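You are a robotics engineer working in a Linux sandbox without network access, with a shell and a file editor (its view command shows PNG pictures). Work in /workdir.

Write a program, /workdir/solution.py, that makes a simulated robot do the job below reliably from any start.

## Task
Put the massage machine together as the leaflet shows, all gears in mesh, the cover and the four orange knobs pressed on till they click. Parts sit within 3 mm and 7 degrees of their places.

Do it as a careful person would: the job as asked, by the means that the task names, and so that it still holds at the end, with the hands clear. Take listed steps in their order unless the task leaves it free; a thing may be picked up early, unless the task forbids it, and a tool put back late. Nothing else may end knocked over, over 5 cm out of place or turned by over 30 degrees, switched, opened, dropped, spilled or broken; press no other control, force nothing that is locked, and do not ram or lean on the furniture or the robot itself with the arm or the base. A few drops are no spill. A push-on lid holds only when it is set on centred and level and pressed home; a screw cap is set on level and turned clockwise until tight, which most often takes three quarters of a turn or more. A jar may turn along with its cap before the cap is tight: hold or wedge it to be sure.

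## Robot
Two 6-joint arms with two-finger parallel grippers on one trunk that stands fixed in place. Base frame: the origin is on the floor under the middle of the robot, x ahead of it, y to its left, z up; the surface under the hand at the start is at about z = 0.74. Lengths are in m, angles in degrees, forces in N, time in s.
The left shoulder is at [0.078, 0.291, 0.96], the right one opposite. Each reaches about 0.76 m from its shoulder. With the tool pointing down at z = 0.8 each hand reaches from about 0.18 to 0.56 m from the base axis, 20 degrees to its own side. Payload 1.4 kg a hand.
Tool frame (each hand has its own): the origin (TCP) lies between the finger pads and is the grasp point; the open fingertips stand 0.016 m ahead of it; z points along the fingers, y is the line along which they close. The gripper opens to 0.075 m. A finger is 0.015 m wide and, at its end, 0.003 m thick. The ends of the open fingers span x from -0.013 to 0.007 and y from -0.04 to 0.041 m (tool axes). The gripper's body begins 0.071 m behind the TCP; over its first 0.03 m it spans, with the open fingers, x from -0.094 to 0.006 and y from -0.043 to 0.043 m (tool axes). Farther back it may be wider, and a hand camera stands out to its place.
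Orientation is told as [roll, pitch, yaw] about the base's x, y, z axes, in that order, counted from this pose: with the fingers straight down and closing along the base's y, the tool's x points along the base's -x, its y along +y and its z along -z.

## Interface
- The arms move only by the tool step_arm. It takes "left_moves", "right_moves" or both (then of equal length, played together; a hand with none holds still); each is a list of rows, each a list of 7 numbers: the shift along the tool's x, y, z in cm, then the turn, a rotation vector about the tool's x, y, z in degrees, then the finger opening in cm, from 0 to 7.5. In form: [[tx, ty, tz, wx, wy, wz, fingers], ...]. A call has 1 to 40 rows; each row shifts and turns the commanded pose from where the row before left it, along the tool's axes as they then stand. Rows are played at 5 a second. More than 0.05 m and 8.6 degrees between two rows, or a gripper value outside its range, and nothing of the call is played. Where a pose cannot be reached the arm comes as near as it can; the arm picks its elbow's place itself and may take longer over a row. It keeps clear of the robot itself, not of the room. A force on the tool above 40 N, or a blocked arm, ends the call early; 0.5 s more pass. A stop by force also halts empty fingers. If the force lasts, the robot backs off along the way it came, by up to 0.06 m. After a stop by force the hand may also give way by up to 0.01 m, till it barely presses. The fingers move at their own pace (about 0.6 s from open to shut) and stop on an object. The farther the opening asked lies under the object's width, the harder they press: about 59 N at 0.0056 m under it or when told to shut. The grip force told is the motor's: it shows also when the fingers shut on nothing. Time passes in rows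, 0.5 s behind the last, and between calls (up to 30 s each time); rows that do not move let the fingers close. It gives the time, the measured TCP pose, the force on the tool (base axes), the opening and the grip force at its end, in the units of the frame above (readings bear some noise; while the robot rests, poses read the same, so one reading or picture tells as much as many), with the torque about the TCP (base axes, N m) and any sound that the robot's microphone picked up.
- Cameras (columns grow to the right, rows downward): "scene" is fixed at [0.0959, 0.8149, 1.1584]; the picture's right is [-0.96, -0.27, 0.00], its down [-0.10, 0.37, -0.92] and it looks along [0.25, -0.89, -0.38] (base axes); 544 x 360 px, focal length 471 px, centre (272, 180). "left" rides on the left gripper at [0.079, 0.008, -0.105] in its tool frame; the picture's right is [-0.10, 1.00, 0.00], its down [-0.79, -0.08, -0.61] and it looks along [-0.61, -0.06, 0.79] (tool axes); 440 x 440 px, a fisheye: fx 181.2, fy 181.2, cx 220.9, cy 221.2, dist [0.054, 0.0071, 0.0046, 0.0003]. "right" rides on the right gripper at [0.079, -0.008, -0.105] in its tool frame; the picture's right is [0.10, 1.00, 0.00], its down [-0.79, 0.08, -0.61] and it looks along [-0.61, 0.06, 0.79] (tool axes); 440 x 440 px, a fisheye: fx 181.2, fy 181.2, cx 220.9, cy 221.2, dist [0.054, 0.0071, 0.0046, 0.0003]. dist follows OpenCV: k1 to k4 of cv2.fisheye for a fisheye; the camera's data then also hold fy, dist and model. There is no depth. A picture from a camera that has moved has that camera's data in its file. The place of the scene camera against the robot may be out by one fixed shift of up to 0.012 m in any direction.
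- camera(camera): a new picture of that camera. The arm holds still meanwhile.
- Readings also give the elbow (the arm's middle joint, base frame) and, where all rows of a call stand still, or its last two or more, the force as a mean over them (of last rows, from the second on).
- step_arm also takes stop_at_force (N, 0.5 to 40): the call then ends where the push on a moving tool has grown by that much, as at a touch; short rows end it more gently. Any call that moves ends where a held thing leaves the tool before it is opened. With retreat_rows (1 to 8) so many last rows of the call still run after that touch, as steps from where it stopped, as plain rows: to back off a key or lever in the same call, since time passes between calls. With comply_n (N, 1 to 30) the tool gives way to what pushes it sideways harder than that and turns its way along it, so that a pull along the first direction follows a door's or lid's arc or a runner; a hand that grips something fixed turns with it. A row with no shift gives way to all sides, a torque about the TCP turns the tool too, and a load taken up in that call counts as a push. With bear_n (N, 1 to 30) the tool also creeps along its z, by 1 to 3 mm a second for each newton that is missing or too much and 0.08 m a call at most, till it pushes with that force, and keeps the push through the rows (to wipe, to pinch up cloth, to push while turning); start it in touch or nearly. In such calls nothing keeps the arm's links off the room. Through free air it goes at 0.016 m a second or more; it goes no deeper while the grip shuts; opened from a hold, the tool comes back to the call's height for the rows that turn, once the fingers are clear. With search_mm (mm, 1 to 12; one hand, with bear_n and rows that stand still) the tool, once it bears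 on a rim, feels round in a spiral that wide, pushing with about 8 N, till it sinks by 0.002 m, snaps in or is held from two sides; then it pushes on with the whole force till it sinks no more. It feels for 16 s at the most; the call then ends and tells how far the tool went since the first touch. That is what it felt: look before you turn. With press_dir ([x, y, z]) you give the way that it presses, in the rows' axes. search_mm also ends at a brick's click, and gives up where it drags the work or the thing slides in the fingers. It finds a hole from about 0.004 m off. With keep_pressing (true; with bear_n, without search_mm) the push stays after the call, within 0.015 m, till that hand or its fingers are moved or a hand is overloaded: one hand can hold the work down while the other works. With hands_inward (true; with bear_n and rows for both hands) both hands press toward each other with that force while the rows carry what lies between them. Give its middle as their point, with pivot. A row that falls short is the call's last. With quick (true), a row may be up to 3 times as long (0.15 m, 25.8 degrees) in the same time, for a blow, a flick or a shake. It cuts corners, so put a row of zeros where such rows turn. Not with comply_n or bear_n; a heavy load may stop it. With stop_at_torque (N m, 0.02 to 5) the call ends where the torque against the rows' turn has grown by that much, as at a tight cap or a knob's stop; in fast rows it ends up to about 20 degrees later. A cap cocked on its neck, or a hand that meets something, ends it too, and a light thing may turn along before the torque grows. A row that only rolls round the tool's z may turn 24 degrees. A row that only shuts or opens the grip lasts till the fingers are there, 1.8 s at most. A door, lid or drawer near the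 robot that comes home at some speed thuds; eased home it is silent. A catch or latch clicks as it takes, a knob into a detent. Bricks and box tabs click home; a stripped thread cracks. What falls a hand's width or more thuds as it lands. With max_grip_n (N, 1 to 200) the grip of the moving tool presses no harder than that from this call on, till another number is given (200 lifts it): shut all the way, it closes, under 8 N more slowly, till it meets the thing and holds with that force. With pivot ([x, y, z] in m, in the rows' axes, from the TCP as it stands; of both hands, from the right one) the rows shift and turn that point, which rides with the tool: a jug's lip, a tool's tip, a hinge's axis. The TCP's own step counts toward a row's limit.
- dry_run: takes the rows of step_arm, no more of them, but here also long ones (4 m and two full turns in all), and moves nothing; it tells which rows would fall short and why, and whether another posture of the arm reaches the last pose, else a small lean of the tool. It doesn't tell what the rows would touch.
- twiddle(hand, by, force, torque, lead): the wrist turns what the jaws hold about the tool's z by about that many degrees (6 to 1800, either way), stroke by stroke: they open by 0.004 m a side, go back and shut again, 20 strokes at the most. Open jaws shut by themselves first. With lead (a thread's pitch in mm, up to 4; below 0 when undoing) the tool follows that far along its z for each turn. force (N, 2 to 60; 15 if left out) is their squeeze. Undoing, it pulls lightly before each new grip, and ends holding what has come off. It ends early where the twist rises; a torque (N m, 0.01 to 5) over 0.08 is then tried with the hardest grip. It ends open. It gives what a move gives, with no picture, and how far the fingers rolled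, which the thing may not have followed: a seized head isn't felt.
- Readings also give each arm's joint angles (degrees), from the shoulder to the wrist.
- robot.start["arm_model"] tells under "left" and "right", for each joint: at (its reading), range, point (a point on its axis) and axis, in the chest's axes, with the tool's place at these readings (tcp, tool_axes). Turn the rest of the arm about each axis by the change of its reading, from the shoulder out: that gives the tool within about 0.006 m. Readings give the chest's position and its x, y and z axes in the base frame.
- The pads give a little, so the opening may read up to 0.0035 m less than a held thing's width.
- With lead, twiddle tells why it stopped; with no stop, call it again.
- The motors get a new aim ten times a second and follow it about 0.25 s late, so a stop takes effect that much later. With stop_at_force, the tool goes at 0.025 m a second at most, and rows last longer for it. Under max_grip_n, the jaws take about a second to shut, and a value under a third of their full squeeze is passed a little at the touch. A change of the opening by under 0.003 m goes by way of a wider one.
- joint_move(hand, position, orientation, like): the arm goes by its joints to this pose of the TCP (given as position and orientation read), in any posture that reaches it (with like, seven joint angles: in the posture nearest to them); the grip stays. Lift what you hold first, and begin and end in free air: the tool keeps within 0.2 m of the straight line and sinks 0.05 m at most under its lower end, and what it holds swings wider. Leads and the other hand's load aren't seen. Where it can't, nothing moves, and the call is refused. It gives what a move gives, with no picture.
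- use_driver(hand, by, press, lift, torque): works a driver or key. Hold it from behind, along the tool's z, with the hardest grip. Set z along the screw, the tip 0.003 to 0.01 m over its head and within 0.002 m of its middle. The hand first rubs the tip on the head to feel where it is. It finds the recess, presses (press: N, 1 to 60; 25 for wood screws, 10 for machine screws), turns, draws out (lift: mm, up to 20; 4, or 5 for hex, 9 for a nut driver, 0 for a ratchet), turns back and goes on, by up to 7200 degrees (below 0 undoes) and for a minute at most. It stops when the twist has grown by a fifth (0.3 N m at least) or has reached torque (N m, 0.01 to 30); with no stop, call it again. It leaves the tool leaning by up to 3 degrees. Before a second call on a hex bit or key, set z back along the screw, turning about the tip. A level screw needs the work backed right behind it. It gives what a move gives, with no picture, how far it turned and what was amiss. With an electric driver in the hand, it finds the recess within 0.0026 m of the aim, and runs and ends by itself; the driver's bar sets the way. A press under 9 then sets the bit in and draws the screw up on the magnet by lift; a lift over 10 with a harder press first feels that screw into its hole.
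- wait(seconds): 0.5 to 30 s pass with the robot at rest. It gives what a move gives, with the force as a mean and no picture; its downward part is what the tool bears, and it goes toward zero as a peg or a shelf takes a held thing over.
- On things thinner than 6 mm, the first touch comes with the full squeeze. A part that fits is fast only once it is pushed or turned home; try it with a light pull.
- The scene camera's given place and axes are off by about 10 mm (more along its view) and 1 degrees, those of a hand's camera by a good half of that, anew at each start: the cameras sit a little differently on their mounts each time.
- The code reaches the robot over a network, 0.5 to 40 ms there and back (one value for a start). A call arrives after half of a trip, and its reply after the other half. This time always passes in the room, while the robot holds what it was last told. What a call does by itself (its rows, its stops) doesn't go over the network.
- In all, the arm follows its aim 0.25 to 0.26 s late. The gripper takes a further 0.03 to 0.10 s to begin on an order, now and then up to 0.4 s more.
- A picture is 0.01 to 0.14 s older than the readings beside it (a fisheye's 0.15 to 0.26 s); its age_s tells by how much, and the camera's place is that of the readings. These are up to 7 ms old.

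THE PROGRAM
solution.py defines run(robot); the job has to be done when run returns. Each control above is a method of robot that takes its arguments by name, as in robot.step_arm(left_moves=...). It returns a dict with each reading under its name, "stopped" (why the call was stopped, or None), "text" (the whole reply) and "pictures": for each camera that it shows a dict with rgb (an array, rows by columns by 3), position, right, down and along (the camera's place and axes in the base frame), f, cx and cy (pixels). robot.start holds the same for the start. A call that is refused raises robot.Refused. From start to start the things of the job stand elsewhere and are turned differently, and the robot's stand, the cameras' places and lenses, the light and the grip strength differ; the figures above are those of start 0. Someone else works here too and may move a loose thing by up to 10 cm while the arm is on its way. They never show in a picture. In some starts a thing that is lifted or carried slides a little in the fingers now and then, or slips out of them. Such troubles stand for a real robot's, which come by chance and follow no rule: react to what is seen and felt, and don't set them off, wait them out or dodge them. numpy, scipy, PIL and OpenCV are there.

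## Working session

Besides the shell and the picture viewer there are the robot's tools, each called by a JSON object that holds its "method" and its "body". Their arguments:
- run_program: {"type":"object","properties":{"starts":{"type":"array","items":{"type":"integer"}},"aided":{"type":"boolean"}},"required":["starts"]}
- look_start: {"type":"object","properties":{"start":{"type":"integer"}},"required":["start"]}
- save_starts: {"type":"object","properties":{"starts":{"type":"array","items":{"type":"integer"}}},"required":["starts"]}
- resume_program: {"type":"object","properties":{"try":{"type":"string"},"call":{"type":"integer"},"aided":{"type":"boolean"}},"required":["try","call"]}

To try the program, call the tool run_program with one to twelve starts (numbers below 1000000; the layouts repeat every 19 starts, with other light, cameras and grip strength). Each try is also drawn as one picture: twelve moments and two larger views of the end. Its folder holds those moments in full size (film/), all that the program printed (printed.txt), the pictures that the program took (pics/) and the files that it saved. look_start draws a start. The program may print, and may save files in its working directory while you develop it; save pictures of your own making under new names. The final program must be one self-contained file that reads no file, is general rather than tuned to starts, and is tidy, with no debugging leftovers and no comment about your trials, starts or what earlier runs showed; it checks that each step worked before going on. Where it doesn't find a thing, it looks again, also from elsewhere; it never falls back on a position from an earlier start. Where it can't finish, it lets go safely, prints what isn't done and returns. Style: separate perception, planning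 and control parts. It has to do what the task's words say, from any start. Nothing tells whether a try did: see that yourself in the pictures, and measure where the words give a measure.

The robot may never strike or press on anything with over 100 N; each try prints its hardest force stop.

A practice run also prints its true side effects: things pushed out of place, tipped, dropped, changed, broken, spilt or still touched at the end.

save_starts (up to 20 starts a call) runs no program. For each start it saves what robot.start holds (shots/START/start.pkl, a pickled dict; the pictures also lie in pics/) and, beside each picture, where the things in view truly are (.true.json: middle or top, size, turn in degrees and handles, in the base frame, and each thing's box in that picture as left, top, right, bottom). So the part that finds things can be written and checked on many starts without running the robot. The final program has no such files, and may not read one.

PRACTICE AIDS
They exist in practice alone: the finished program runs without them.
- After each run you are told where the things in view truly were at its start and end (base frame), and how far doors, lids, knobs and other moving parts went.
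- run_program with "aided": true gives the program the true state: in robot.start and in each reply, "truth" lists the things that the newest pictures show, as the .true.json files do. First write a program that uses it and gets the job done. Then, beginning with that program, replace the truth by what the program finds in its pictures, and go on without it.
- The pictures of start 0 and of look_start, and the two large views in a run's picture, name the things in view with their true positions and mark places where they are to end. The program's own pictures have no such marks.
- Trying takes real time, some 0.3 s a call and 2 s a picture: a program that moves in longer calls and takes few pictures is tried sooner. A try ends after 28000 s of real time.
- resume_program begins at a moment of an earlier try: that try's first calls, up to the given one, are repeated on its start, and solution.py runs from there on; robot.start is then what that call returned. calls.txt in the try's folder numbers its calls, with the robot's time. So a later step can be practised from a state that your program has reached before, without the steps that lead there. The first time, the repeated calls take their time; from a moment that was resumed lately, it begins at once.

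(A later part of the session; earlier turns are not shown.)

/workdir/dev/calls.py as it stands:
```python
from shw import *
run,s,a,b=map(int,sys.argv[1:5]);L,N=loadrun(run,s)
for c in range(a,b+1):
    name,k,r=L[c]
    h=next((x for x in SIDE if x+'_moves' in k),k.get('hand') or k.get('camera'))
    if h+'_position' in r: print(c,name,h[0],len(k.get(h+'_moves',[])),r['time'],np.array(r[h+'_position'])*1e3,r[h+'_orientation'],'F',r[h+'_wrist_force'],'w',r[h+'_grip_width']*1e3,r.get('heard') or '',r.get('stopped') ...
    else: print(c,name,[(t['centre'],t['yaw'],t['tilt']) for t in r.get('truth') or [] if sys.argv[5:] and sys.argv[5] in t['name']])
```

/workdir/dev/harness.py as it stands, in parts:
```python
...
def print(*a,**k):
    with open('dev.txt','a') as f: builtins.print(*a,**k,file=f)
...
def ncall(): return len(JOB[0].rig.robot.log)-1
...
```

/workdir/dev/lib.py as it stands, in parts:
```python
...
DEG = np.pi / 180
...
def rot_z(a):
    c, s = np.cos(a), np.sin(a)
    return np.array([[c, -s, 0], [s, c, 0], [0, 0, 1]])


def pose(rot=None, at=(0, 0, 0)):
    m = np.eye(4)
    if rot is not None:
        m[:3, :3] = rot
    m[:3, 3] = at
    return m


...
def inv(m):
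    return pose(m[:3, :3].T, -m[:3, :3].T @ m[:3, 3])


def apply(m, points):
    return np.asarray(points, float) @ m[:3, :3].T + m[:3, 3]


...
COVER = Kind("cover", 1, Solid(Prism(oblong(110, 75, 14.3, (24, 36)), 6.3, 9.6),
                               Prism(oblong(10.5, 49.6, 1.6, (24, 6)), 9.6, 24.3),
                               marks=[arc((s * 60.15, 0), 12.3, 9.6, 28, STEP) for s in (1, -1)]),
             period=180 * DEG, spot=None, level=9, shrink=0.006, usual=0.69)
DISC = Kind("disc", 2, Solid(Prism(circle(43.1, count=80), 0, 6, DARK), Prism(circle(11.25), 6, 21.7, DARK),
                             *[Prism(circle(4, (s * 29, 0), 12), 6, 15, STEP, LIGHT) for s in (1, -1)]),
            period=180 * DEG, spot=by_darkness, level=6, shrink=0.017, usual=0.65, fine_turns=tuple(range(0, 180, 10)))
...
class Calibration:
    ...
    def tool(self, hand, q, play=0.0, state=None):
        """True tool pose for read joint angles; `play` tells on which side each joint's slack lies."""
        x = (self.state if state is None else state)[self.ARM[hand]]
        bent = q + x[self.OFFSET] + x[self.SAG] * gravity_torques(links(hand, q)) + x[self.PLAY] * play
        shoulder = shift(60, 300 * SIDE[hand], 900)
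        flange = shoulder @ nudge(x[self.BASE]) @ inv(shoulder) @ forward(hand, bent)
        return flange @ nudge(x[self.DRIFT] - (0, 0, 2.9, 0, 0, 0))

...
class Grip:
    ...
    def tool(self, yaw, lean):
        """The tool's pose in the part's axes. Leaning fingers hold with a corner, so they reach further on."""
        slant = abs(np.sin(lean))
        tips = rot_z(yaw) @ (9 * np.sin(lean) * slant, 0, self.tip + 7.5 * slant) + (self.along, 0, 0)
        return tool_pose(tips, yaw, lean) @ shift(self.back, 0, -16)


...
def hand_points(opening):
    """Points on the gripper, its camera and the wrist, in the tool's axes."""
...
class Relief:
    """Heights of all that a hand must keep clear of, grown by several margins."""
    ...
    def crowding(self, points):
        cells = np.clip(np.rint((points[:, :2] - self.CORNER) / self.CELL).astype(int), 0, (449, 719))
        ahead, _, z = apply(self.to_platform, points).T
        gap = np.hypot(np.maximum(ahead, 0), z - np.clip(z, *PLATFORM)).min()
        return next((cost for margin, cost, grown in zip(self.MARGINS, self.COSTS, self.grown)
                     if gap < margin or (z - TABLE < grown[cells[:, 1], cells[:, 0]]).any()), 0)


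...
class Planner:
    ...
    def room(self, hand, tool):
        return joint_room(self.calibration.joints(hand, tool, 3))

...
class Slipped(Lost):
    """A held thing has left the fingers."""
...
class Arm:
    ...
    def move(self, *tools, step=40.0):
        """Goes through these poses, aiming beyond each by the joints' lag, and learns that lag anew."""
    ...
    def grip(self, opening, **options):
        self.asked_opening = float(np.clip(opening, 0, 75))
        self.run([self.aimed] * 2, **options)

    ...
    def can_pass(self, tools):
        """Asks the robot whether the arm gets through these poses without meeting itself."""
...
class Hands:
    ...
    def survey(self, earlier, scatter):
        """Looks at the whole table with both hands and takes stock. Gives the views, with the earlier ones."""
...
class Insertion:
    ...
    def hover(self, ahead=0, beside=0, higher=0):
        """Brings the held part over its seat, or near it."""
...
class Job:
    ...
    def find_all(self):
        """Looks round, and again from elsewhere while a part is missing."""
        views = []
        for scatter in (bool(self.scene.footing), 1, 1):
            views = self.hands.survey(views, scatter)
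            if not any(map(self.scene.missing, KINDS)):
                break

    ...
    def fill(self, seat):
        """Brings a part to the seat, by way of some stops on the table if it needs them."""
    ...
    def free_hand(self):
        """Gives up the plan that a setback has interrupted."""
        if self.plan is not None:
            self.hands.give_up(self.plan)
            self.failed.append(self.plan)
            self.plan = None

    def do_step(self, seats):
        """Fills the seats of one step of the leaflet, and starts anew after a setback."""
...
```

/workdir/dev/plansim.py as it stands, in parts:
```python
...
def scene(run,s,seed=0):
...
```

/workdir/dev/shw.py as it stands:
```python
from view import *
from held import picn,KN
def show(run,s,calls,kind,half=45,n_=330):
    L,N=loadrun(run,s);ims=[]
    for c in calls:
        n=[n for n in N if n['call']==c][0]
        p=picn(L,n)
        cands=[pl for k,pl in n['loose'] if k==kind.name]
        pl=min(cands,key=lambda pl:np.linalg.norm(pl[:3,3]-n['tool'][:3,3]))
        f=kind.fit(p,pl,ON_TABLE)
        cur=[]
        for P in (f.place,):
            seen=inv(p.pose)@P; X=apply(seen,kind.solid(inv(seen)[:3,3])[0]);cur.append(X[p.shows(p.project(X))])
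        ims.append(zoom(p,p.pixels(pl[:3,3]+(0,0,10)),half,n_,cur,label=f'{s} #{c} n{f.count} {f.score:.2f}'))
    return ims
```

```bash
cd /workdir; cat > dev/drop.py <<'E'
# drops the parts named in DROPS over the machine on purpose
DROPS=[]
_carry=Insertion.carry
def carry(self):
    h=self.hands
    if DROPS and DROPS[0] is self.kind:
        DROPS.pop(0);arm=self.arm
        rng=np.random.default_rng(int(abs(arm.tool[0,3])*1e3))
        self.hover()
        here=arm.tool;span={COVER:(110,90),DISC:(95,65)}.get(self.kind,(90,58))
        for _ in range(200):
            at=apply(self.scene.housing,(*(rng.uniform(-1,1,2)*span),0))
            t=pose(at=(at-(here@self.part.place)[:3,3])*(1,1,0)+(0,0,rng.uniform(0,10)))@here
            t[:3,:3]=rot_z(rng.uniform(-.5,.5))@t[:3,:3]
            if h.planner.room(arm.hand,t)>4*DEG and Relief(self.scene).crowding(apply(t,hand_points(60)))<1 and arm.can_pass([t]): break
        arm.move(t)
        print('DROP',self.kind.name,'at',apply(inv(self.scene.housing),(arm.tool@self.part.place)[:3,3]))
        with contextlib.suppress(Trouble): arm.grip(self.plan.grip.wide)
        arm.load=None
        raise Slipped('test drop')
    _carry(self)
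Insertion.carry=carry
def which(robot):
    return int(os.getcwd().split('start')[-1])
E
cat > dev/x21.py <<'E'
def _run(robot):
    s=which(robot);job=Job(robot);bat,mot,i1,i2,dri,cov,dis,kno=job.steps
    before,drops=[([dri,cov],[dis,dis,kno]),([dri],[cov]),([bat],[mot,i1,dri])][s%3]
    try:
        job.find_all()
        for seats in before: job.do_step(seats)
        for seats in drops:
            DROPS.append(seats[0].kind)
            for _ in range(3):
                try:
                    if DROPS: job.fill(seats[0])
                except Trouble as t:
                    print('trouble',t);job.free_hand()
            print('SURVEY',seats[0].kind.name,ncall()+1)
            job.hands.survey([],1)
    except Trouble as t: print('stop',t)
E
cat build.sh; cat dev/drop.py dev/x21.py > dev/xx.py; ./build.sh dev/xx.py
```

```text
#!/bin/bash
# ./build.sh [experiment.py]: concatenates src/*.py (plus dev harness and experiment) into solution.py
cd /workdir
python - "$@" <<'P'
import glob,sys
parts=[open(f).read().rstrip('\n') for f in sorted(glob.glob('src/*.py'))]
lib='\n\n\n'.join(parts)+'\n'
open('dev/lib.py','w').write(lib)
extra=[open(f).read() for f in (['dev/harness.py']+sys.argv[1:] if sys.argv[1:] else [])]
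open('solution.py','w').write('\n\n'.join([lib]+extra))
P
```

{"method": "run_program", "body": {"starts": [0,1,2,3,4,5,7,9,10,11,13,14], "aided": true}}

```text
start 0: the program ran to its end; ended at 397 s after 228 calls; force stops 0; side effects: none; picture: runs/031_start0/film.png
truly, at the start (base frame, m): machine housing middle [0.361, 0.04, 0.765], turned -90.0 degrees; gear motor middle [0.522, -0.121, 0.76], turned 42.0 degrees; battery pack middle [0.498, -0.191, 0.757], turned 132.0 degrees; idler gear middle [0.561, 0.234, 0.75], turned -72.0 degrees; drive gear middle [0.439, 0.347, 0.761], turned -103.0 degrees; kneading disc middle [0.424, 0.213, 0.751], turned -93.0 degrees; idler gear middle [0.688, -0.163, 0.75], turned -63.0 degrees; drive gear middle [0.517, 0.023, 0.761], turned -70.0 degrees; kneading disc middle [0.294, 0.31, 0.751], turned 76.0 degrees; massage knob middle [0.233, 0.223, 0.753], turned 96.0 degrees; massage knob middle [0.247, 0.153, 0.753], turned 87.0 degrees; massage knob middle [0.216, -0.078, 0.753], turned 108.0 degrees; massage knob middle [0.428, -0.14, 0.753], turned 3.0 degrees; machine cover middle [0.303, -0.236, 0.752], turned 100.0 degrees; machine leaflet middle [0.71, 0.09, 0.873], turned -92.0 degrees
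truly, at the end (base frame, m): machine housing middle [0.361, 0.04, 0.765], turned -90.0 degrees; gear motor middle [0.522, -0.121, 0.76], turned 42.0 degrees; battery pack middle [0.498, -0.191, 0.757], turned 132.0 degrees; idler gear middle [0.561, 0.234, 0.75], turned -72.0 degrees; drive gear middle [0.361, 0.1, 0.788], turned 180.0 degrees; kneading disc middle [0.304, 0.009, 0.825], turned 96.0 degrees; drive gear middle [0.361, -0.021, 0.788], turned -172.0 degrees; kneading disc middle [0.295, -0.021, 0.805], turned 101.0 degrees; massage knob middle [0.233, 0.223, 0.753], turned 96.0 degrees; massage knob middle [0.394, -0.045, 0.808], turned 60.0 degrees; massage knob middle [0.216, -0.078, 0.753], turned 108.0 degrees; massage knob middle [0.428, -0.14, 0.753], turned 3.0 degrees; machine cover middle [0.361, 0.04, 0.798], turned 90.0 degrees; machine leaflet middle [0.71, 0.09, 0.873], turned -92.0 degrees

start 1: the program ran to its end; ended at 238 s after 133 calls; force stops 0; side effects: none; picture: runs/031_start1/film.png
truly, at the start (base frame, m): machine housing middle [0.455, 0.02, 0.765], turned -90.0 degrees; gear motor middle [0.435, 0.348, 0.76], turned -136.0 degrees; battery pack middle [0.603, -0.156, 0.757], turned -115.0 degrees; idler gear middle [0.575, 0.36, 0.75], turned -84.0 degrees; drive gear middle [0.588, 0.143, 0.761], turned -94.0 degrees; kneading disc middle [0.519, 0.254, 0.751], turned -87.0 degrees; idler gear middle [0.654, -0.265, 0.75], turned -45.0 degrees; drive gear middle [0.587, -0.024, 0.761], turned -91.0 degrees; kneading disc middle [0.405, 0.221, 0.751], turned -99.0 degrees; massage knob middle [0.324, 0.098, 0.753], turned -166.0 degrees; massage knob middle [0.581, 0.073, 0.753],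 turned 4.0 degrees; massage knob middle [0.309, 0.043, 0.753], turned 154.0 degrees; massage knob middle [0.331, -0.05, 0.753], turned 100.0 degrees; machine cover middle [0.432, -0.221, 0.752], turned 166.0 degrees
truly, at the end (base frame, m): machine housing middle [0.455, 0.02, 0.765], turned -90.0 degrees; gear motor middle [0.435, 0.348, 0.76], turned -136.0 degrees; battery pack middle [0.603, -0.156, 0.757], turned -115.0 degrees; idler gear middle [0.575, 0.36, 0.75], turned -84.0 degrees; drive gear middle [0.455, 0.081, 0.788], turned -180.0 degrees; kneading disc middle [0.519, 0.254, 0.751], turned -87.0 degrees; idler gear middle [0.654, -0.265, 0.75], turned -45.0 degrees; drive gear middle [0.456, -0.04, 0.788], turned 97.0 degrees; kneading disc middle [0.405, 0.221, 0.751], turned -99.0 degrees; massage knob middle [0.324, 0.098, 0.753], turned -166.0 degrees; massage knob middle [0.581, 0.073, 0.753], turned 4.0 degrees; massage knob middle [0.309, 0.043, 0.753], turned 154.0 degrees; massage knob middle [0.331, -0.05, 0.753], turned 100.0 degrees; machine cover middle [0.5, 0.029, 0.808], turned 111.0 degrees; machine leaflet middle [0.797, 0.044, 0.873], turned -76.0 degrees

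start 2: the program ran to its end; ended at 404 s after 213 calls; force stops 0; side effects: km gear1 on the floor; picture: runs/031_start2/film.png
truly, at the start (base frame, m): machine housing middle [0.464, -0.048, 0.765], turned -90.0 degrees; gear motor middle [0.588, 0.016, 0.76], turned -130.0 degrees; battery pack middle [0.586, -0.286, 0.757], turned -75.0 degrees; idler gear middle [0.473, 0.248, 0.75], turned 174.0 degrees; drive gear middle [0.604, 0.203, 0.761], turned -63.0 degrees; kneading disc middle [0.488, 0.125, 0.751], turned -90.0 degrees; idler gear middle [0.656, -0.302, 0.75], turned -56.0 degrees; drive gear middle [0.638, -0.111, 0.761], turned 67.0 degrees; kneading disc middle [0.364, 0.248, 0.751], turned 99.0 degrees; massage knob middle [0.328, 0.031, 0.753], turned -59.0 degrees; massage knob middle [0.331, -0.086, 0.753], turned -91.0 degrees; massage knob middle [0.428, -0.243, 0.753], turned -54.0 degrees; massage knob middle [0.413, 0.113, 0.753], turned -169.0 degrees; machine cover middle [0.423, -0.374, 0.752], turned 5.0 degrees
truly, at the end (base frame, m): machine housing middle [0.464, -0.048, 0.765], turned -90.0 degrees; gear motor middle [0.445, -0.04, 0.772], turned -42.0 degrees; battery pack middle [0.42, -0.049, 0.765], turned -90.0 degrees; idler gear middle [0.424, 0.009, 0.757], turned 159.0 degrees; drive gear middle [0.604, 0.203, 0.761], turned -63.0 degrees; kneading disc middle [0.488, 0.125, 0.751], turned -90.0 degrees; idler gear middle [0.656, -0.302, 0.75], turned -56.0 degrees; kneading disc middle [0.364, 0.248, 0.751], turned 99.0 degrees; massage knob middle [0.328, 0.031, 0.753], turned -59.0 degrees; massage knob middle [0.331, -0.086, 0.753], turned -91.0 degrees; massage knob middle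 [0.428, -0.243, 0.753], turned -54.0 degrees; massage knob middle [0.413, 0.113, 0.753], turned -169.0 degrees; machine cover middle [0.423, -0.374, 0.752], turned 5.0 degrees; machine leaflet middle [0.804, -0.041, 0.873], turned -89.0 degrees

start 3: the program ran to its end; ended at 882 s after 440 calls; force stops 0; side effects: none; picture: runs/031_start3/film.png
truly, at the start (base frame, m): machine housing middle [0.312, 0.049, 0.765], turned -88.0 degrees; gear motor middle [0.435, 0.051, 0.76], turned -83.0 degrees; battery pack middle [0.544, -0.244, 0.757], turned -5.0 degrees; idler gear middle [0.474, 0.216, 0.75], turned -73.0 degrees; drive gear middle [0.463, 0.127, 0.761], turned -75.0 degrees; kneading disc middle [0.352, 0.252, 0.751], turned -90.0 degrees; idler gear middle [0.445, -0.233, 0.75], turned -77.0 degrees; drive gear middle [0.458, -0.144, 0.761], turned -114.0 degrees; kneading disc middle [0.225, 0.304, 0.751], turned -17.0 degrees; massage knob middle [0.537, 0.279, 0.753], turned -67.0 degrees; massage knob middle [0.179, 0.14, 0.753], turned 106.0 degrees; massage knob middle [0.206, 0.213, 0.753], turned 65.0 degrees; massage knob middle [0.188, -0.021, 0.753], turned 20.0 degrees; machine cover middle [0.267, -0.185, 0.752], turned 4.0 degrees; machine leaflet middle [0.642, 0.023, 0.873], turned -84.0 degrees
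truly, at the end (base frame, m): machine housing middle [0.312, 0.049, 0.765], turned -88.0 degrees; gear motor middle [0.435, 0.051, 0.76], turned -83.0 degrees; battery pack middle [0.544, -0.244, 0.757], turned -5.0 degrees; idler gear middle [0.474, 0.216, 0.75], turned -73.0 degrees; drive gear middle [0.309, 0.109, 0.788], turned -178.0 degrees; kneading disc middle [0.344, 0.028, 0.818], turned -92.0 degrees; idler gear middle [0.445, -0.233, 0.75], turned -77.0 degrees; drive gear middle [0.314, -0.011, 0.788], turned -170.0 degrees; kneading disc middle [0.311, 0.212, 0.751], turned -70.0 degrees; massage knob middle [0.268, 0.087, 0.808], turned 148.0 degrees; massage knob middle [0.206, 0.213, 0.753], turned 65.0 degrees; massage knob middle [0.429, -0.011, 0.753], turned -22.0 degrees; machine cover middle [0.312, 0.049, 0.798], turned -88.0 degrees; machine leaflet middle [0.642, 0.023, 0.873], turned -84.0 degrees

start 4: the program ran to its end; ended at 184 s after 112 calls; force stops 0; side effects: none; picture: runs/031_start4/film.png
truly, at the start (base frame, m): machine housing middle [0.409, 0.04, 0.765], turned -89.0 degrees; gear motor middle [0.568, -0.154, 0.76], turned 102.0 degrees; battery pack middle [0.632, -0.214, 0.757], turned -175.0 degrees; idler gear middle [0.41, 0.362, 0.75], turned 154.0 degrees; drive gear middle [0.535, 0.332, 0.761], turned -59.0 degrees; kneading disc middle [0.445, 0.218, 0.751], turned -90.0 degrees; idler gear middle [0.549, -0.1, 0.75], turned -175.0 degrees; drive gear middle [0.55, 0.007, 0.761], turned 110.0 degrees; kneading disc middle [0.33, 0.215, 0.751], turned -87.0 degrees; massage knob middle [0.55, 0.146, 0.753], turned -13.0 degrees; massage knob middle [0.274, 0.11, 0.753],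 turned 75.0 degrees; massage knob middle [0.282, 0.036, 0.753], turned 95.0 degrees; massage knob middle [0.284, -0.049, 0.753], turned 77.0 degrees; machine cover middle [0.384, -0.227, 0.752], turned 83.0 degrees; machine leaflet middle [0.72, 0.049, 0.873], turned -93.0 degrees
truly, at the end (base frame, m): machine housing middle [0.409, 0.04, 0.765], turned -89.0 degrees; gear motor middle [0.568, -0.154, 0.76], turned 102.0 degrees; battery pack middle [0.632, -0.214, 0.757], turned -175.0 degrees; idler gear middle [0.41, 0.362, 0.75], turned 154.0 degrees; drive gear middle [0.408, 0.1, 0.788], turned -88.0 degrees; kneading disc middle [0.445, 0.218, 0.751], turned -90.0 degrees; idler gear middle [0.549, -0.1, 0.75], turned -175.0 degrees; drive gear middle [0.41, -0.021, 0.788], turned 99.0 degrees; kneading disc middle [0.33, 0.215, 0.751], turned -87.0 degrees; massage knob middle [0.55, 0.146, 0.753], turned -13.0 degrees; massage knob middle [0.274, 0.11, 0.753], turned 75.0 degrees; massage knob middle [0.282, 0.036, 0.753], turned 95.0 degrees; massage knob middle [0.284, -0.049, 0.753], turned 77.0 degrees; machine cover middle [0.382, -0.23, 0.752], turned 82.0 degrees; machine leaflet middle [0.72, 0.049, 0.873], turned -93.0 degrees

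start 5: the program ran to its end; ended at 329 s after 182 calls; force stops 0; side effects: none; picture: runs/031_start5/film.png
truly, at the start (base frame, m): machine housing middle [0.345, 0.038, 0.765], turned -89.0 degrees; gear motor middle [0.556, 0.249, 0.76], turned 15.0 degrees; battery pack middle [0.552, -0.145, 0.757], turned -63.0 degrees; idler gear middle [0.492, 0.287, 0.75], turned -76.0 degrees; drive gear middle [0.49, 0.115, 0.761], turned -37.0 degrees; kneading disc middle [0.395, 0.309, 0.751], turned 100.0 degrees; idler gear middle [0.511, -0.235, 0.75], turned -158.0 degrees; drive gear middle [0.457, -0.121, 0.761], turned 1.0 degrees; kneading disc middle [0.264, 0.22, 0.751], turned -90.0 degrees; massage knob middle [0.22, 0.142, 0.753], turned 160.0 degrees; massage knob middle [0.262, 0.302, 0.753], turned -34.0 degrees; massage knob middle [0.231, 0.079, 0.753], turned -49.0 degrees; massage knob middle [0.382, 0.213, 0.753], turned -113.0 degrees; machine cover middle [0.35, -0.289, 0.752], turned -2.0 degrees
truly, at the end (base frame, m): machine housing middle [0.345, 0.038, 0.765], turned -89.0 degrees; gear motor middle [0.367, 0.107, 0.763], turned -172.0 degrees; battery pack middle [0.302, 0.037, 0.764], turned -89.0 degrees; idler gear middle [0.492, 0.287, 0.75], turned -76.0 degrees; drive gear middle [0.377, 0.063, 0.788], turned -104.0 degrees; kneading disc middle [0.395, 0.309, 0.751], turned 100.0 degrees; idler gear middle [0.293, 0.021, 0.791], turned -92.0 degrees; drive gear middle [0.457, -0.121, 0.761], turned 1.0 degrees; kneading disc middle [0.264, 0.22, 0.751], turned -90.0 degrees; massage knob middle [0.22, 0.142, 0.753], turned 160.0 degrees; massage knob middle [0.262, 0.302, 0.753], turned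 -34.0 degrees; massage knob middle [0.231, 0.079, 0.753], turned -49.0 degrees; massage knob middle [0.382, 0.213, 0.753], turned -113.0 degrees; machine cover middle [0.35, -0.289, 0.752], turned -2.0 degrees; machine leaflet middle [0.699, 0.025, 0.873], turned -93.0 degrees

start 7: the program ran to its end; ended at 255 s after 149 calls; force stops 0; side effects: none; picture: runs/031_start7/film.png
truly, at the start (base frame, m): machine housing middle [0.453, -0.203, 0.765], turned -88.0 degrees; gear motor middle [0.631, 0.106, 0.76], turned 128.0 degrees; battery pack middle [0.611, -0.067, 0.757], turned 3.0 degrees; idler gear middle [0.492, 0.171, 0.75], turned -112.0 degrees; drive gear middle [0.614, 0.015, 0.761], turned 0.0 degrees; kneading disc middle [0.488, 0.025, 0.751], turned -90.0 degrees; idler gear middle [0.595, -0.143, 0.75], turned 126.0 degrees; drive gear middle [0.719, -0.43, 0.761], turned -105.0 degrees; kneading disc middle [0.372, 0.089, 0.751], turned -68.0 degrees; massage knob middle [0.313, -0.175, 0.753], turned 87.0 degrees; massage knob middle [0.398, -0.015, 0.753], turned 37.0 degrees; massage knob middle [0.33, -0.002, 0.753], turned 56.0 degrees; massage knob middle [0.32, -0.119, 0.753], turned -129.0 degrees; machine cover middle [0.474, -0.443, 0.752], turned 171.0 degrees
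truly, at the end (base frame, m): machine housing middle [0.453, -0.203, 0.765], turned -88.0 degrees; battery pack middle [0.611, -0.067, 0.757], turned 3.0 degrees; idler gear middle [0.492, 0.171, 0.75], turned -112.0 degrees; drive gear middle [0.45, -0.143, 0.788], turned 2.0 degrees; kneading disc middle [0.488, 0.025, 0.751], turned -90.0 degrees; idler gear middle [0.595, -0.143, 0.75], turned 126.0 degrees; drive gear middle [0.455, -0.264, 0.788], turned 10.0 degrees; kneading disc middle [0.372, 0.089, 0.751], turned -68.0 degrees; massage knob middle [0.313, -0.175, 0.753], turned 87.0 degrees; massage knob middle [0.398, -0.015, 0.753], turned 37.0 degrees; massage knob middle [0.33, -0.002, 0.753], turned 56.0 degrees; massage knob middle [0.32, -0.119, 0.753], turned -129.0 degrees; machine cover middle [0.488, -0.26, 0.809], turned 93.0 degrees; machine leaflet middle [0.803, -0.094, 0.873], turned -92.0 degrees

start 9: the program ran to its end; ended at 457 s after 233 calls; force stops 0; side effects: km knob00 is still touched; picture: runs/031_start9/film.png
truly, at the start (base frame, m): machine housing middle [0.508, -0.111, 0.765], turned -88.0 degrees; gear motor middle [0.363, 0.058, 0.76], turned 20.0 degrees; battery pack middle [0.694, -0.258, 0.757], turned 179.0 degrees; idler gear middle [0.446, 0.069, 0.75], turned 137.0 degrees; drive gear middle [0.653, 0.149, 0.761], turned -177.0 degrees; kneading disc middle [0.657, 0.01, 0.751], turned -82.0 degrees; idler gear middle [0.708, -0.386, 0.75], turned 59.0 degrees; drive gear middle [0.662, -0.116, 0.761], turned -20.0 degrees; kneading disc middle [0.418, 0.21, 0.751], turned 115.0 degrees; massage knob middle [0.368, -0.076, 0.753], turned 85.0 degrees; massage knob middle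 [0.573, 0.176, 0.753], turned -153.0 degrees; massage knob middle [0.377, -0.14, 0.753], turned 106.0 degrees; massage knob middle [0.381, -0.205, 0.753], turned 81.0 degrees; machine cover middle [0.511, -0.377, 0.752], turned -14.0 degrees
truly, at the end (base frame, m): machine housing middle [0.508, -0.111, 0.765], turned -88.0 degrees; gear motor middle [0.363, 0.058, 0.76], turned 20.0 degrees; battery pack middle [0.694, -0.258, 0.757], turned 179.0 degrees; idler gear middle [0.437, 0.08, 0.751], turned 165.0 degrees; drive gear middle [0.51, -0.171, 0.788], turned 99.0 degrees; kneading disc middle [0.657, 0.01, 0.751], turned -82.0 degrees; idler gear middle [0.708, -0.386, 0.75], turned 59.0 degrees; drive gear middle [0.505, -0.05, 0.788], turned 3.0 degrees; kneading disc middle [0.485, 0.051, 0.756], turned 75.0 degrees; massage knob middle [0.502, -0.02, 0.847], turned 147.0 degrees; massage knob middle [0.573, 0.176, 0.753], turned -153.0 degrees; massage knob middle [0.377, -0.14, 0.753], turned 106.0 degrees; massage knob middle [0.381, -0.205, 0.753], turned 81.0 degrees; machine cover middle [0.508, -0.111, 0.798], turned -88.0 degrees; machine leaflet middle [0.857, -0.032, 0.873], turned -85.0 degrees
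CRASH

start 10: the program ran to its end; ended at 216 s after 126 calls; force stops 0; side effects: none; picture: runs/031_start10/film.png
truly, at the start (base frame, m): machine housing middle [0.411, -0.01, 0.765], turned -90.0 degrees; gear motor middle [0.553, 0.002, 0.76], turned -104.0 degrees; battery pack middle [0.541, -0.241, 0.757], turned -22.0 degrees; idler gear middle [0.434, 0.274, 0.75], turned 170.0 degrees; drive gear middle [0.591, 0.273, 0.761], turned 75.0 degrees; kneading disc middle [0.431, 0.179, 0.751], turned -94.0 degrees; idler gear middle [0.49, -0.171, 0.75], turned 59.0 degrees; drive gear middle [0.596, -0.086, 0.761], turned -72.0 degrees; kneading disc middle [0.312, 0.213, 0.751], turned -172.0 degrees; massage knob middle [0.593, 0.197, 0.753], turned 128.0 degrees; massage knob middle [0.296, 0.06, 0.753], turned 34.0 degrees; massage knob middle [0.292, -0.043, 0.753], turned 85.0 degrees; massage knob middle [0.281, -0.118, 0.753], turned 74.0 degrees; machine cover middle [0.347, -0.296, 0.752], turned 174.0 degrees
truly, at the end (base frame, m): machine housing middle [0.411, -0.01, 0.765], turned -90.0 degrees; gear motor middle [0.553, 0.002, 0.76], turned -104.0 degrees; battery pack middle [0.541, -0.241, 0.757], turned -22.0 degrees; idler gear middle [0.434, 0.274, 0.75], turned 170.0 degrees; drive gear middle [0.411, 0.05, 0.788], turned 91.0 degrees; idler gear middle [0.49, -0.171, 0.75], turned 59.0 degrees; drive gear middle [0.411, -0.071, 0.788], turned -82.0 degrees; kneading disc middle [0.312, 0.213, 0.751], turned -172.0 degrees; massage knob middle [0.593, 0.197, 0.753], turned 128.0 degrees; massage knob middle [0.296, 0.06, 0.753], turned 34.0 degrees; massage knob middle [0.292, -0.043, 0.753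], turned 85.0 degrees; massage knob middle [0.281, -0.118, 0.753], turned 74.0 degrees; machine cover middle [0.427, 0.008, 0.814], turned 112.0 degrees; machine leaflet middle [0.768, -0.032, 0.873], turned -85.0 degrees

start 11: the program ran to its end; ended at 387 s after 216 calls; force stops 0; side effects: none; picture: runs/031_start11/film.png
truly, at the start (base frame, m): machine housing middle [0.454, -0.046, 0.765], turned -90.0 degrees; gear motor middle [0.588, -0.023, 0.76], turned -39.0 degrees; battery pack middle [0.723, -0.332, 0.757], turned 137.0 degrees; idler gear middle [0.59, 0.192, 0.75], turned -105.0 degrees; drive gear middle [0.615, 0.108, 0.761], turned -29.0 degrees; kneading disc middle [0.479, 0.175, 0.751], turned -101.0 degrees; idler gear middle [0.619, -0.3, 0.75], turned -91.0 degrees; drive gear middle [0.635, -0.114, 0.761], turned -78.0 degrees; kneading disc middle [0.37, 0.125, 0.751], turned -90.0 degrees; massage knob middle [0.33, 0.018, 0.753], turned 69.0 degrees; massage knob middle [0.317, -0.058, 0.753], turned 122.0 degrees; massage knob middle [0.372, 0.201, 0.753], turned 88.0 degrees; massage knob middle [0.335, -0.13, 0.753], turned 145.0 degrees; machine cover middle [0.46, -0.278, 0.752], turned 9.0 degrees
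truly, at the end (base frame, m): machine housing middle [0.454, -0.046, 0.765], turned -90.0 degrees; gear motor middle [0.436, -0.01, 0.763], turned -15.0 degrees; battery pack middle [0.412, -0.046, 0.764], turned -90.0 degrees; idler gear middle [0.59, 0.192, 0.75], turned -105.0 degrees; drive gear middle [0.615, 0.108, 0.761], turned -29.0 degrees; kneading disc middle [0.479, 0.175, 0.751], turned -101.0 degrees; idler gear middle [0.455, -0.034, 0.784], turned -51.0 degrees; drive gear middle [0.49, -0.079, 0.774], turned -119.0 degrees; kneading disc middle [0.37, 0.125, 0.751], turned -90.0 degrees; massage knob middle [0.33, 0.018, 0.753], turned 69.0 degrees; massage knob middle [0.317, -0.058, 0.753], turned 122.0 degrees; massage knob middle [0.372, 0.201, 0.753], turned 88.0 degrees; massage knob middle [0.335, -0.13, 0.753], turned 145.0 degrees; machine cover middle [0.46, -0.278, 0.752], turned 9.0 degrees; machine leaflet middle [0.803, 0.003, 0.873], turned -92.0 degrees

start 13: the program ran to its end; ended at 236 s after 136 calls; force stops 0; side effects: none; picture: runs/031_start13/film.png
truly, at the start (base frame, m): machine housing middle [0.361, -0.01, 0.765], turned -90.0 degrees; gear motor middle [0.545, 0.192, 0.76], turned 43.0 degrees; battery pack middle [0.494, -0.338, 0.757], turned -88.0 degrees; idler gear middle [0.498, -0.071, 0.75], turned 83.0 degrees; drive gear middle [0.509, 0.093, 0.761], turned -95.0 degrees; kneading disc middle [0.42, 0.329, 0.751], turned 179.0 degrees; idler gear middle [0.595, -0.289, 0.75], turned 113.0 degrees; drive gear middle [0.508, -0.163, 0.761], turned -35.0 degrees; kneading disc middle [0.257, 0.177, 0.751], turned -89.0 degrees; massage knob middle [0.339, 0.301, 0.753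], turned -147.0 degrees; massage knob middle [0.382, 0.15, 0.753], turned -13.0 degrees; massage knob middle [0.226, -0.018, 0.753], turned -35.0 degrees; massage knob middle [0.248, -0.086, 0.753], turned 96.0 degrees; machine cover middle [0.324, -0.217, 0.752], turned -2.0 degrees; machine leaflet middle [0.697, 0.056, 0.873], turned -89.0 degrees
truly, at the end (base frame, m): machine housing middle [0.361, -0.01, 0.765], turned -90.0 degrees; gear motor middle [0.545, 0.192, 0.76], turned 43.0 degrees; battery pack middle [0.494, -0.338, 0.757], turned -88.0 degrees; drive gear middle [0.361, 0.051, 0.788], turned 180.0 degrees; kneading disc middle [0.42, 0.329, 0.751], turned 179.0 degrees; drive gear middle [0.361, -0.07, 0.788], turned -82.0 degrees; kneading disc middle [0.257, 0.177, 0.751], turned -89.0 degrees; massage knob middle [0.339, 0.301, 0.753], turned -147.0 degrees; massage knob middle [0.382, 0.15, 0.753], turned -13.0 degrees; massage knob middle [0.226, -0.018, 0.753], turned -35.0 degrees; machine cover middle [0.42, -0.036, 0.804], turned -97.0 degrees; machine leaflet middle [0.697, 0.056, 0.873], turned -89.0 degrees

start 14: the program ran to its end; ended at 334 s after 182 calls; force stops 0; side effects: none; picture: runs/031_start14/film.png
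truly, at the start (base frame, m): machine housing middle [0.405, 0.078, 0.765], turned -90.0 degrees; gear motor middle [0.518, 0.092, 0.76], turned -108.0 degrees; battery pack middle [0.574, -0.128, 0.757], turned 83.0 degrees; idler gear middle [0.585, 0.072, 0.75], turned -58.0 degrees; drive gear middle [0.578, 0.201, 0.761], turned -91.0 degrees; kneading disc middle [0.484, 0.303, 0.751], turned -178.0 degrees; idler gear middle [0.629, -0.219, 0.75], turned -59.0 degrees; drive gear middle [0.564, -0.019, 0.761], turned 174.0 degrees; kneading disc middle [0.407, 0.439, 0.751], turned 173.0 degrees; massage knob middle [0.333, 0.321, 0.753], turned 57.0 degrees; massage knob middle [0.277, 0.204, 0.753], turned -166.0 degrees; massage knob middle [0.28, 0.113, 0.753], turned 117.0 degrees; massage knob middle [0.276, 0.028, 0.753], turned 103.0 degrees; machine cover middle [0.37, -0.147, 0.752], turned -3.0 degrees
truly, at the end (base frame, m): machine housing middle [0.405, 0.078, 0.765], turned -90.0 degrees; gear motor middle [0.376, 0.148, 0.767], turned -133.0 degrees; battery pack middle [0.362, 0.078, 0.764], turned 89.0 degrees; idler gear middle [0.585, 0.072, 0.75], turned -58.0 degrees; drive gear middle [0.385, 0.109, 0.791], turned 153.0 degrees; kneading disc middle [0.484, 0.303, 0.751], turned -178.0 degrees; idler gear middle [0.388, -0.01, 0.757], turned 30.0 degrees; drive gear middle [0.564, -0.019, 0.761], turned 174.0 degrees; kneading disc middle [0.407, 0.439, 0.751], turned 173.0 degrees; massage knob middle [0.333, 0.321, 0.753], turned 57.0 degrees; massage knob middle [0.277, 0.204, 0.753], turned -166.0 degrees; massage knob middle [0.28, 0.113, 0.753], turned 117.0 degrees; massage knob middle [0.276, 0.028, 0.753], turned 103.0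 degrees; machine cover middle [0.37, -0.147, 0.752], turned -3.0 degrees; machine leaflet middle [0.755, 0.074, 0.873], turned -82.0 degrees
```

```bash
cd /workdir; grep -A14 Traceback runs/031_start9/dev.txt | tail -8 | cut -c1-200; for s in 0 1 2 3 4 5 7 9 10 11 13 14; do echo -n "$s: "; grep -h "^DROP\|^SURVEY\|^stop\|^trouble\|Trying" runs/031_start$s/dev.txt | grep -v "test drop" | tr '\n' ';' | cut -c1-420; echo; done
```

```text
  File "solution.py", line 2137, in fill
    self.fetch(seat.kind, lambda: [plan for part in self.scene.loose if part.kind.name == seat.kind.name
    ~~~~~~~~~~^^^^^^^^^^^^^^^^^^^^^^^^^^^^^^^^^^^^^^^^^^^^^^^^^^^^^^^^^^^^^^^^^^^^^^^^^^^^^^^^^^^^^^^^^^
                                   for plan in self.planner.ranked(part, seat)[:40]])
                                   ^^^^^^^^^^^^^^^^^^^^^^^^^^^^^^^^^^^^^^^^^^^^^^^^^^
  File "solution.py", line 2130, in fetch
    Insertion(self.hands, plan).run()
    ~~~~~~~~~~~~~~~~~~~~~~~~~~~~~~~^^
0: DROP disc at [ 60.3 -65.8  94.7];SURVEY disc 115;DROP disc at [ 31.  -56.9  89.1];SURVEY disc 158;DROP knob at [ 84.8  32.7 102.6];SURVEY knob 202;

1: DROP cover at [-9.2 37.3 73. ];SURVEY cover 106;

2: DROP motor at [ 10.  -11.6  72.4];SURVEY motor 88;DROP idler at [-57.  -37.8  68.7];SURVEY idler 134;trouble the drive gear is no longer in its place;trouble the drive gear is no longer in its place;trouble the drive gear is no longer in its place;SURVEY drive gear 186;

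3: Trying again, because a part slipped out of the right hand.;Trying again, because the cover is no longer in its place.;DROP disc at [16.2 29.  88.1];SURVEY disc 327;DROP disc at [-92.5   8.2  96.9];SURVEY disc 371;DROP knob at [-39.  -41.4  97.8];SURVEY knob 414;

4: trouble the cover slipped out of the fingers;trouble no cover was found within reach;trouble no cover was found within reach;SURVEY cover 85;

5: DROP motor at [-31.1  46.3  59.1];SURVEY motor 68;DROP idler at [ 16.7 -52.   62.1];SURVEY idler 112;DROP drive gear at [-42.1  30.6  63.8];SURVEY drive gear 156;

7: DROP cover at [57.7 23.7 81.1];SURVEY cover 122;

9: DROP disc at [-84.8 -20.5  88.7];SURVEY disc 156;trouble the disc is no longer in its place;trouble the disc is no longer in its place;trouble the disc is no longer in its place;SURVEY disc 195;

10: DROP cover at [-20.5  14.2  82.4];SURVEY cover 99;

11: Trying again, because the battery is not between the fingers.;DROP motor at [-50.1  -9.7  60.2];SURVEY motor 100;DROP idler at [-14.1   0.5  55.8];SURVEY idler 144;DROP drive gear at [15.6 31.2 57.4];SURVEY drive gear 189;

13: DROP cover at [23.4 43.5 79.5];SURVEY cover 109;

14: DROP motor at [-70.  -30.4  60.8];SURVEY motor 68;DROP idler at [ 86.6 -16.3  52.5];SURVEY idler 112;DROP drive gear at [-35.3  -9.7  59.5];SURVEY drive gear 156;
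```

```bash
cd /workdir/dev; export OMP_NUM_THREADS=1 OPENBLAS_NUM_THREADS=1; python calls.py 31 2 125 186 drive | cut -c1-170 | awk 'NR<8 || NR>30'; grep -n "SURVEY idler" -A12 ../runs/031_start2/dev.txt | cut -c1-330
```

```text
125 step_arm l 2 240.5 [473.5 248.6 764.5] [-1.0, -18.9, -5.7] F [-3.3, 1.3, 1.7] w 14.7  
126 camera [([0.604, 0.203, 0.761], -63.0, 0), ([0.638, -0.111, 0.761], 67.0, 0)]
127 step_arm l 6 242.3 [474.2 248.7 793.6] [-1.0, -18.9, -5.6] F [0.8, -0.5, -3.0] w 14.7  
128 step_arm l 27 248.3 [460.1 -29.6 828.6] [-2.1, -19.7, -45.8] F [-3.4, 3.2, -0.6] w 14.7  
129 dry_run [([0.604, 0.203, 0.761], -63.0, 0), ([0.638, -0.111, 0.761], 67.0, 0)]
130 step_arm l 8 250.5 [423.4  13.  836.3] [-1.5, -19.3, -21.6] F [4.5, -4.2, -0.4] w 14.7  
131 step_arm l 2 252.0 [423.   12.6 835.9] [-1.5, -19.2, -21.8] F [-1.4, 0.7, -0.2] w 25.9  
155 step_arm r 11 288.6 [ 584.8 -200.6  905.8] [1.9, -27.5, -16.9] F [-8.1, -2.8, -1.7] w 74.6  
156 camera [([0.604, 0.203, 0.761], -63.0, 0), ([0.638, -0.111, 0.761], 67.0, 0)]
157 step_arm r 9 291.0 [565.6 -71.  883. ] [2.1, -28.9, -2.9] F [-7.0, -3.2, -0.2] w 74.6  
158 camera [([0.604, 0.203, 0.761], -63.0, 0), ([0.638, -0.111, 0.761], 67.0, 0)]
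159 step_arm r 13 294.3 [484.4 -16.2 879.9] [-0.9, -12.2, 50.3] F [-7.1, -3.8, -1.3] w 74.6  
160 camera [([0.604, 0.203, 0.761], -63.0, 0), ([0.638, -0.111, 0.761], 67.0, 0)]
161 dry_run [([0.604, 0.203, 0.761], -63.0, 0), ([0.638, -0.111, 0.761], 67.0, 0)]
162 step_arm r 15 321.2 [ 630.7 -104.   839.2] [2.0, -41.9, -9.4] F [-0.6, 1.1, 0.0] w 41.6  
163 camera [([0.604, 0.203, 0.761], -63.0, 0), ([0.638, -0.111, 0.761], 67.0, 0)]
164 step_arm r 8 323.5 [ 633.4 -104.2  793.8] [2.7, -42.4, -10.4] F [-0.4, 1.0, 1.2] w 41.6  
165 camera [([0.604, 0.203, 0.761], -63.0, 0), ([0.638, -0.111, 0.761], 67.0, 0)]
166 step_arm r 6 325.4 [ 635.1 -103.1  779.9] [2.8, -42.9, -10.4] F [-0.4, 0.5, 2.7] w 41.6  
167 step_arm r 2 326.7 [ 635.3 -103.5  779.9] [2.7, -42.9, -10.3] F [-2.0, -0.6, 2.8] w 20.5  
168 camera [([0.604, 0.203, 0.761], -63.0, 0), ([0.638, -0.109, 0.761], 67.0, 0)]
169 step_arm r 8 328.9 [ 632.4 -105.1  805.3] [2.2, -42.4, -10.0] F [-0.6, -0.8, -3.1] w 20.5  
170 step_arm r 23 334.2 [258.8   1.4 805.2] [-1.5, -42.1, 105.8] F [1.0, -1.3, 2.6] w 20.5  
171 camera [([0.604, 0.203, 0.761], -63.0, 0), ([0.261, -0.009, 0.787], 180.0, 1)]
172 step_arm r 5 335.8 [257.3   0.9 780.3] [-1.3, -42.0, 106.4] F [0.1, -0.3, 1.1] w 20.5  
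173 step_arm r 8 337.9 [259.6   3.9 779. ] [-2.4, -42.7, 107.1] F [-0.7, -1.8, 6.2] w 20.5  
174 joint_move r 0 338.7 [259.8   4.5 779.8] [-2.6, -42.8, 107.3] F [-0.6, -1.3, -0.7] w 20.5  
175 step_arm r 2 339.8 [260.    4.3 779.7] [-2.6, -42.8, 107.3] F [1.7, 0.1, 0.1] w 42.2  
176 step_arm r 6 341.6 [263.4   4.2 829.6] [-3.8, -43.1, 107.9] F [-0.1, 0.5, -3.0] w 42.2 thud, thud, thud 
177 dry_run [([0.604, 0.203, 0.761], -63.0, 0), ([0.585, 0.042, 0.018], -49.0, 127)]
178 step_arm r 9 344.9 [259.    4.5 838.1] [-1.5, -13.0, 105.2] F [1.6, 0.7, 0.1] w 42.2  
179 camera [([0.604, 0.203, 0.761], -63.0, 0), ([0.583, 0.041, 0.017], -58.0, 128)]
180 dry_run [([0.604, 0.203, 0.761], -63.0, 0), ([0.583, 0.041, 0.017], -58.0, 128)]
181 step_arm r 6 348.6 [260.1   4.5 839.1] [-0.7, -12.8, 90.4] F [0.8, 1.4, -0.8] w 42.2  
182 camera [([0.604, 0.203, 0.761], -63.0, 0), ([0.583, 0.041, 0.017], -58.0, 128)]
183 dry_run [([0.604, 0.203, 0.761], -63.0, 0), ([0.583, 0.041, 0.017], -58.0, 128)]
184 step_arm r 22 355.4 [263.1   6.5 838. ] [3.3, 0.9, -44.5] F [0.3, 0.0, 0.1] w 42.2  
185 camera [([0.604, 0.203, 0.761], -63.0, 0), ([0.583, 0.041, 0.017], -58.0, 128)]
186 camera [([0.604, 0.203, 0.761], -63.0, 0), ([0.583, 0.041, 0.017], -58.0, 128)]
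48:SURVEY idler 134
49-  votes [  7.6  -1.2  -8.9 -15.1 -11.7  -3.4]
50-  votes [ 15.2  -4.5 -20.5 -27.2 -19.8   0.1]
51-  votes [  6.9   3.  -11.5 -16.  -13.9  -5.8]
52-stock [('mot', 244, -497), ('idl', 651, -302), ('dri', 633, -110), ('dri', 603, 204), ('cov', 417, -375), ('dis', 484, 125), ('dis', 361, 251), ('kno', 409, 115), ('kno', 324, 33), ('kno', 327, -84), ('kno', 422, -243)] housing [460.2 -47.6] -90 missing ['idler']
53-  votes [ 24.8  -7.9 -37.3 -43.3 -33.7  -1.7]
54-  #163 loose True [ 634.3 -110.5] 67 true-est [-0.2 -0.   0.1  0.4  0. ]
55-#163 t321 PICK drive gear right lean 40 heading -8 width 22 cost 3.3 via table
56-  votes [ 40.2  10.3 -42.  -52.6 -37.2   0.8]
57-  #165 loose True [ 634.9 -110.5] 67 true-est [-0.1 -0.6  0.7  0.2  0. ]
58-  #165 trim [-1.   1.3  1.4] -> [-1.   1.3  1.4] [-0.2  0.1  0. ] n 0
59-  #166 trim [1.3 1.2 2.4] -> [1.3 1.2 2.4] [-0.2 -0.5  0.2] n 0
60-  #166 at grasp [-2.3  1.3] z 2.4
```

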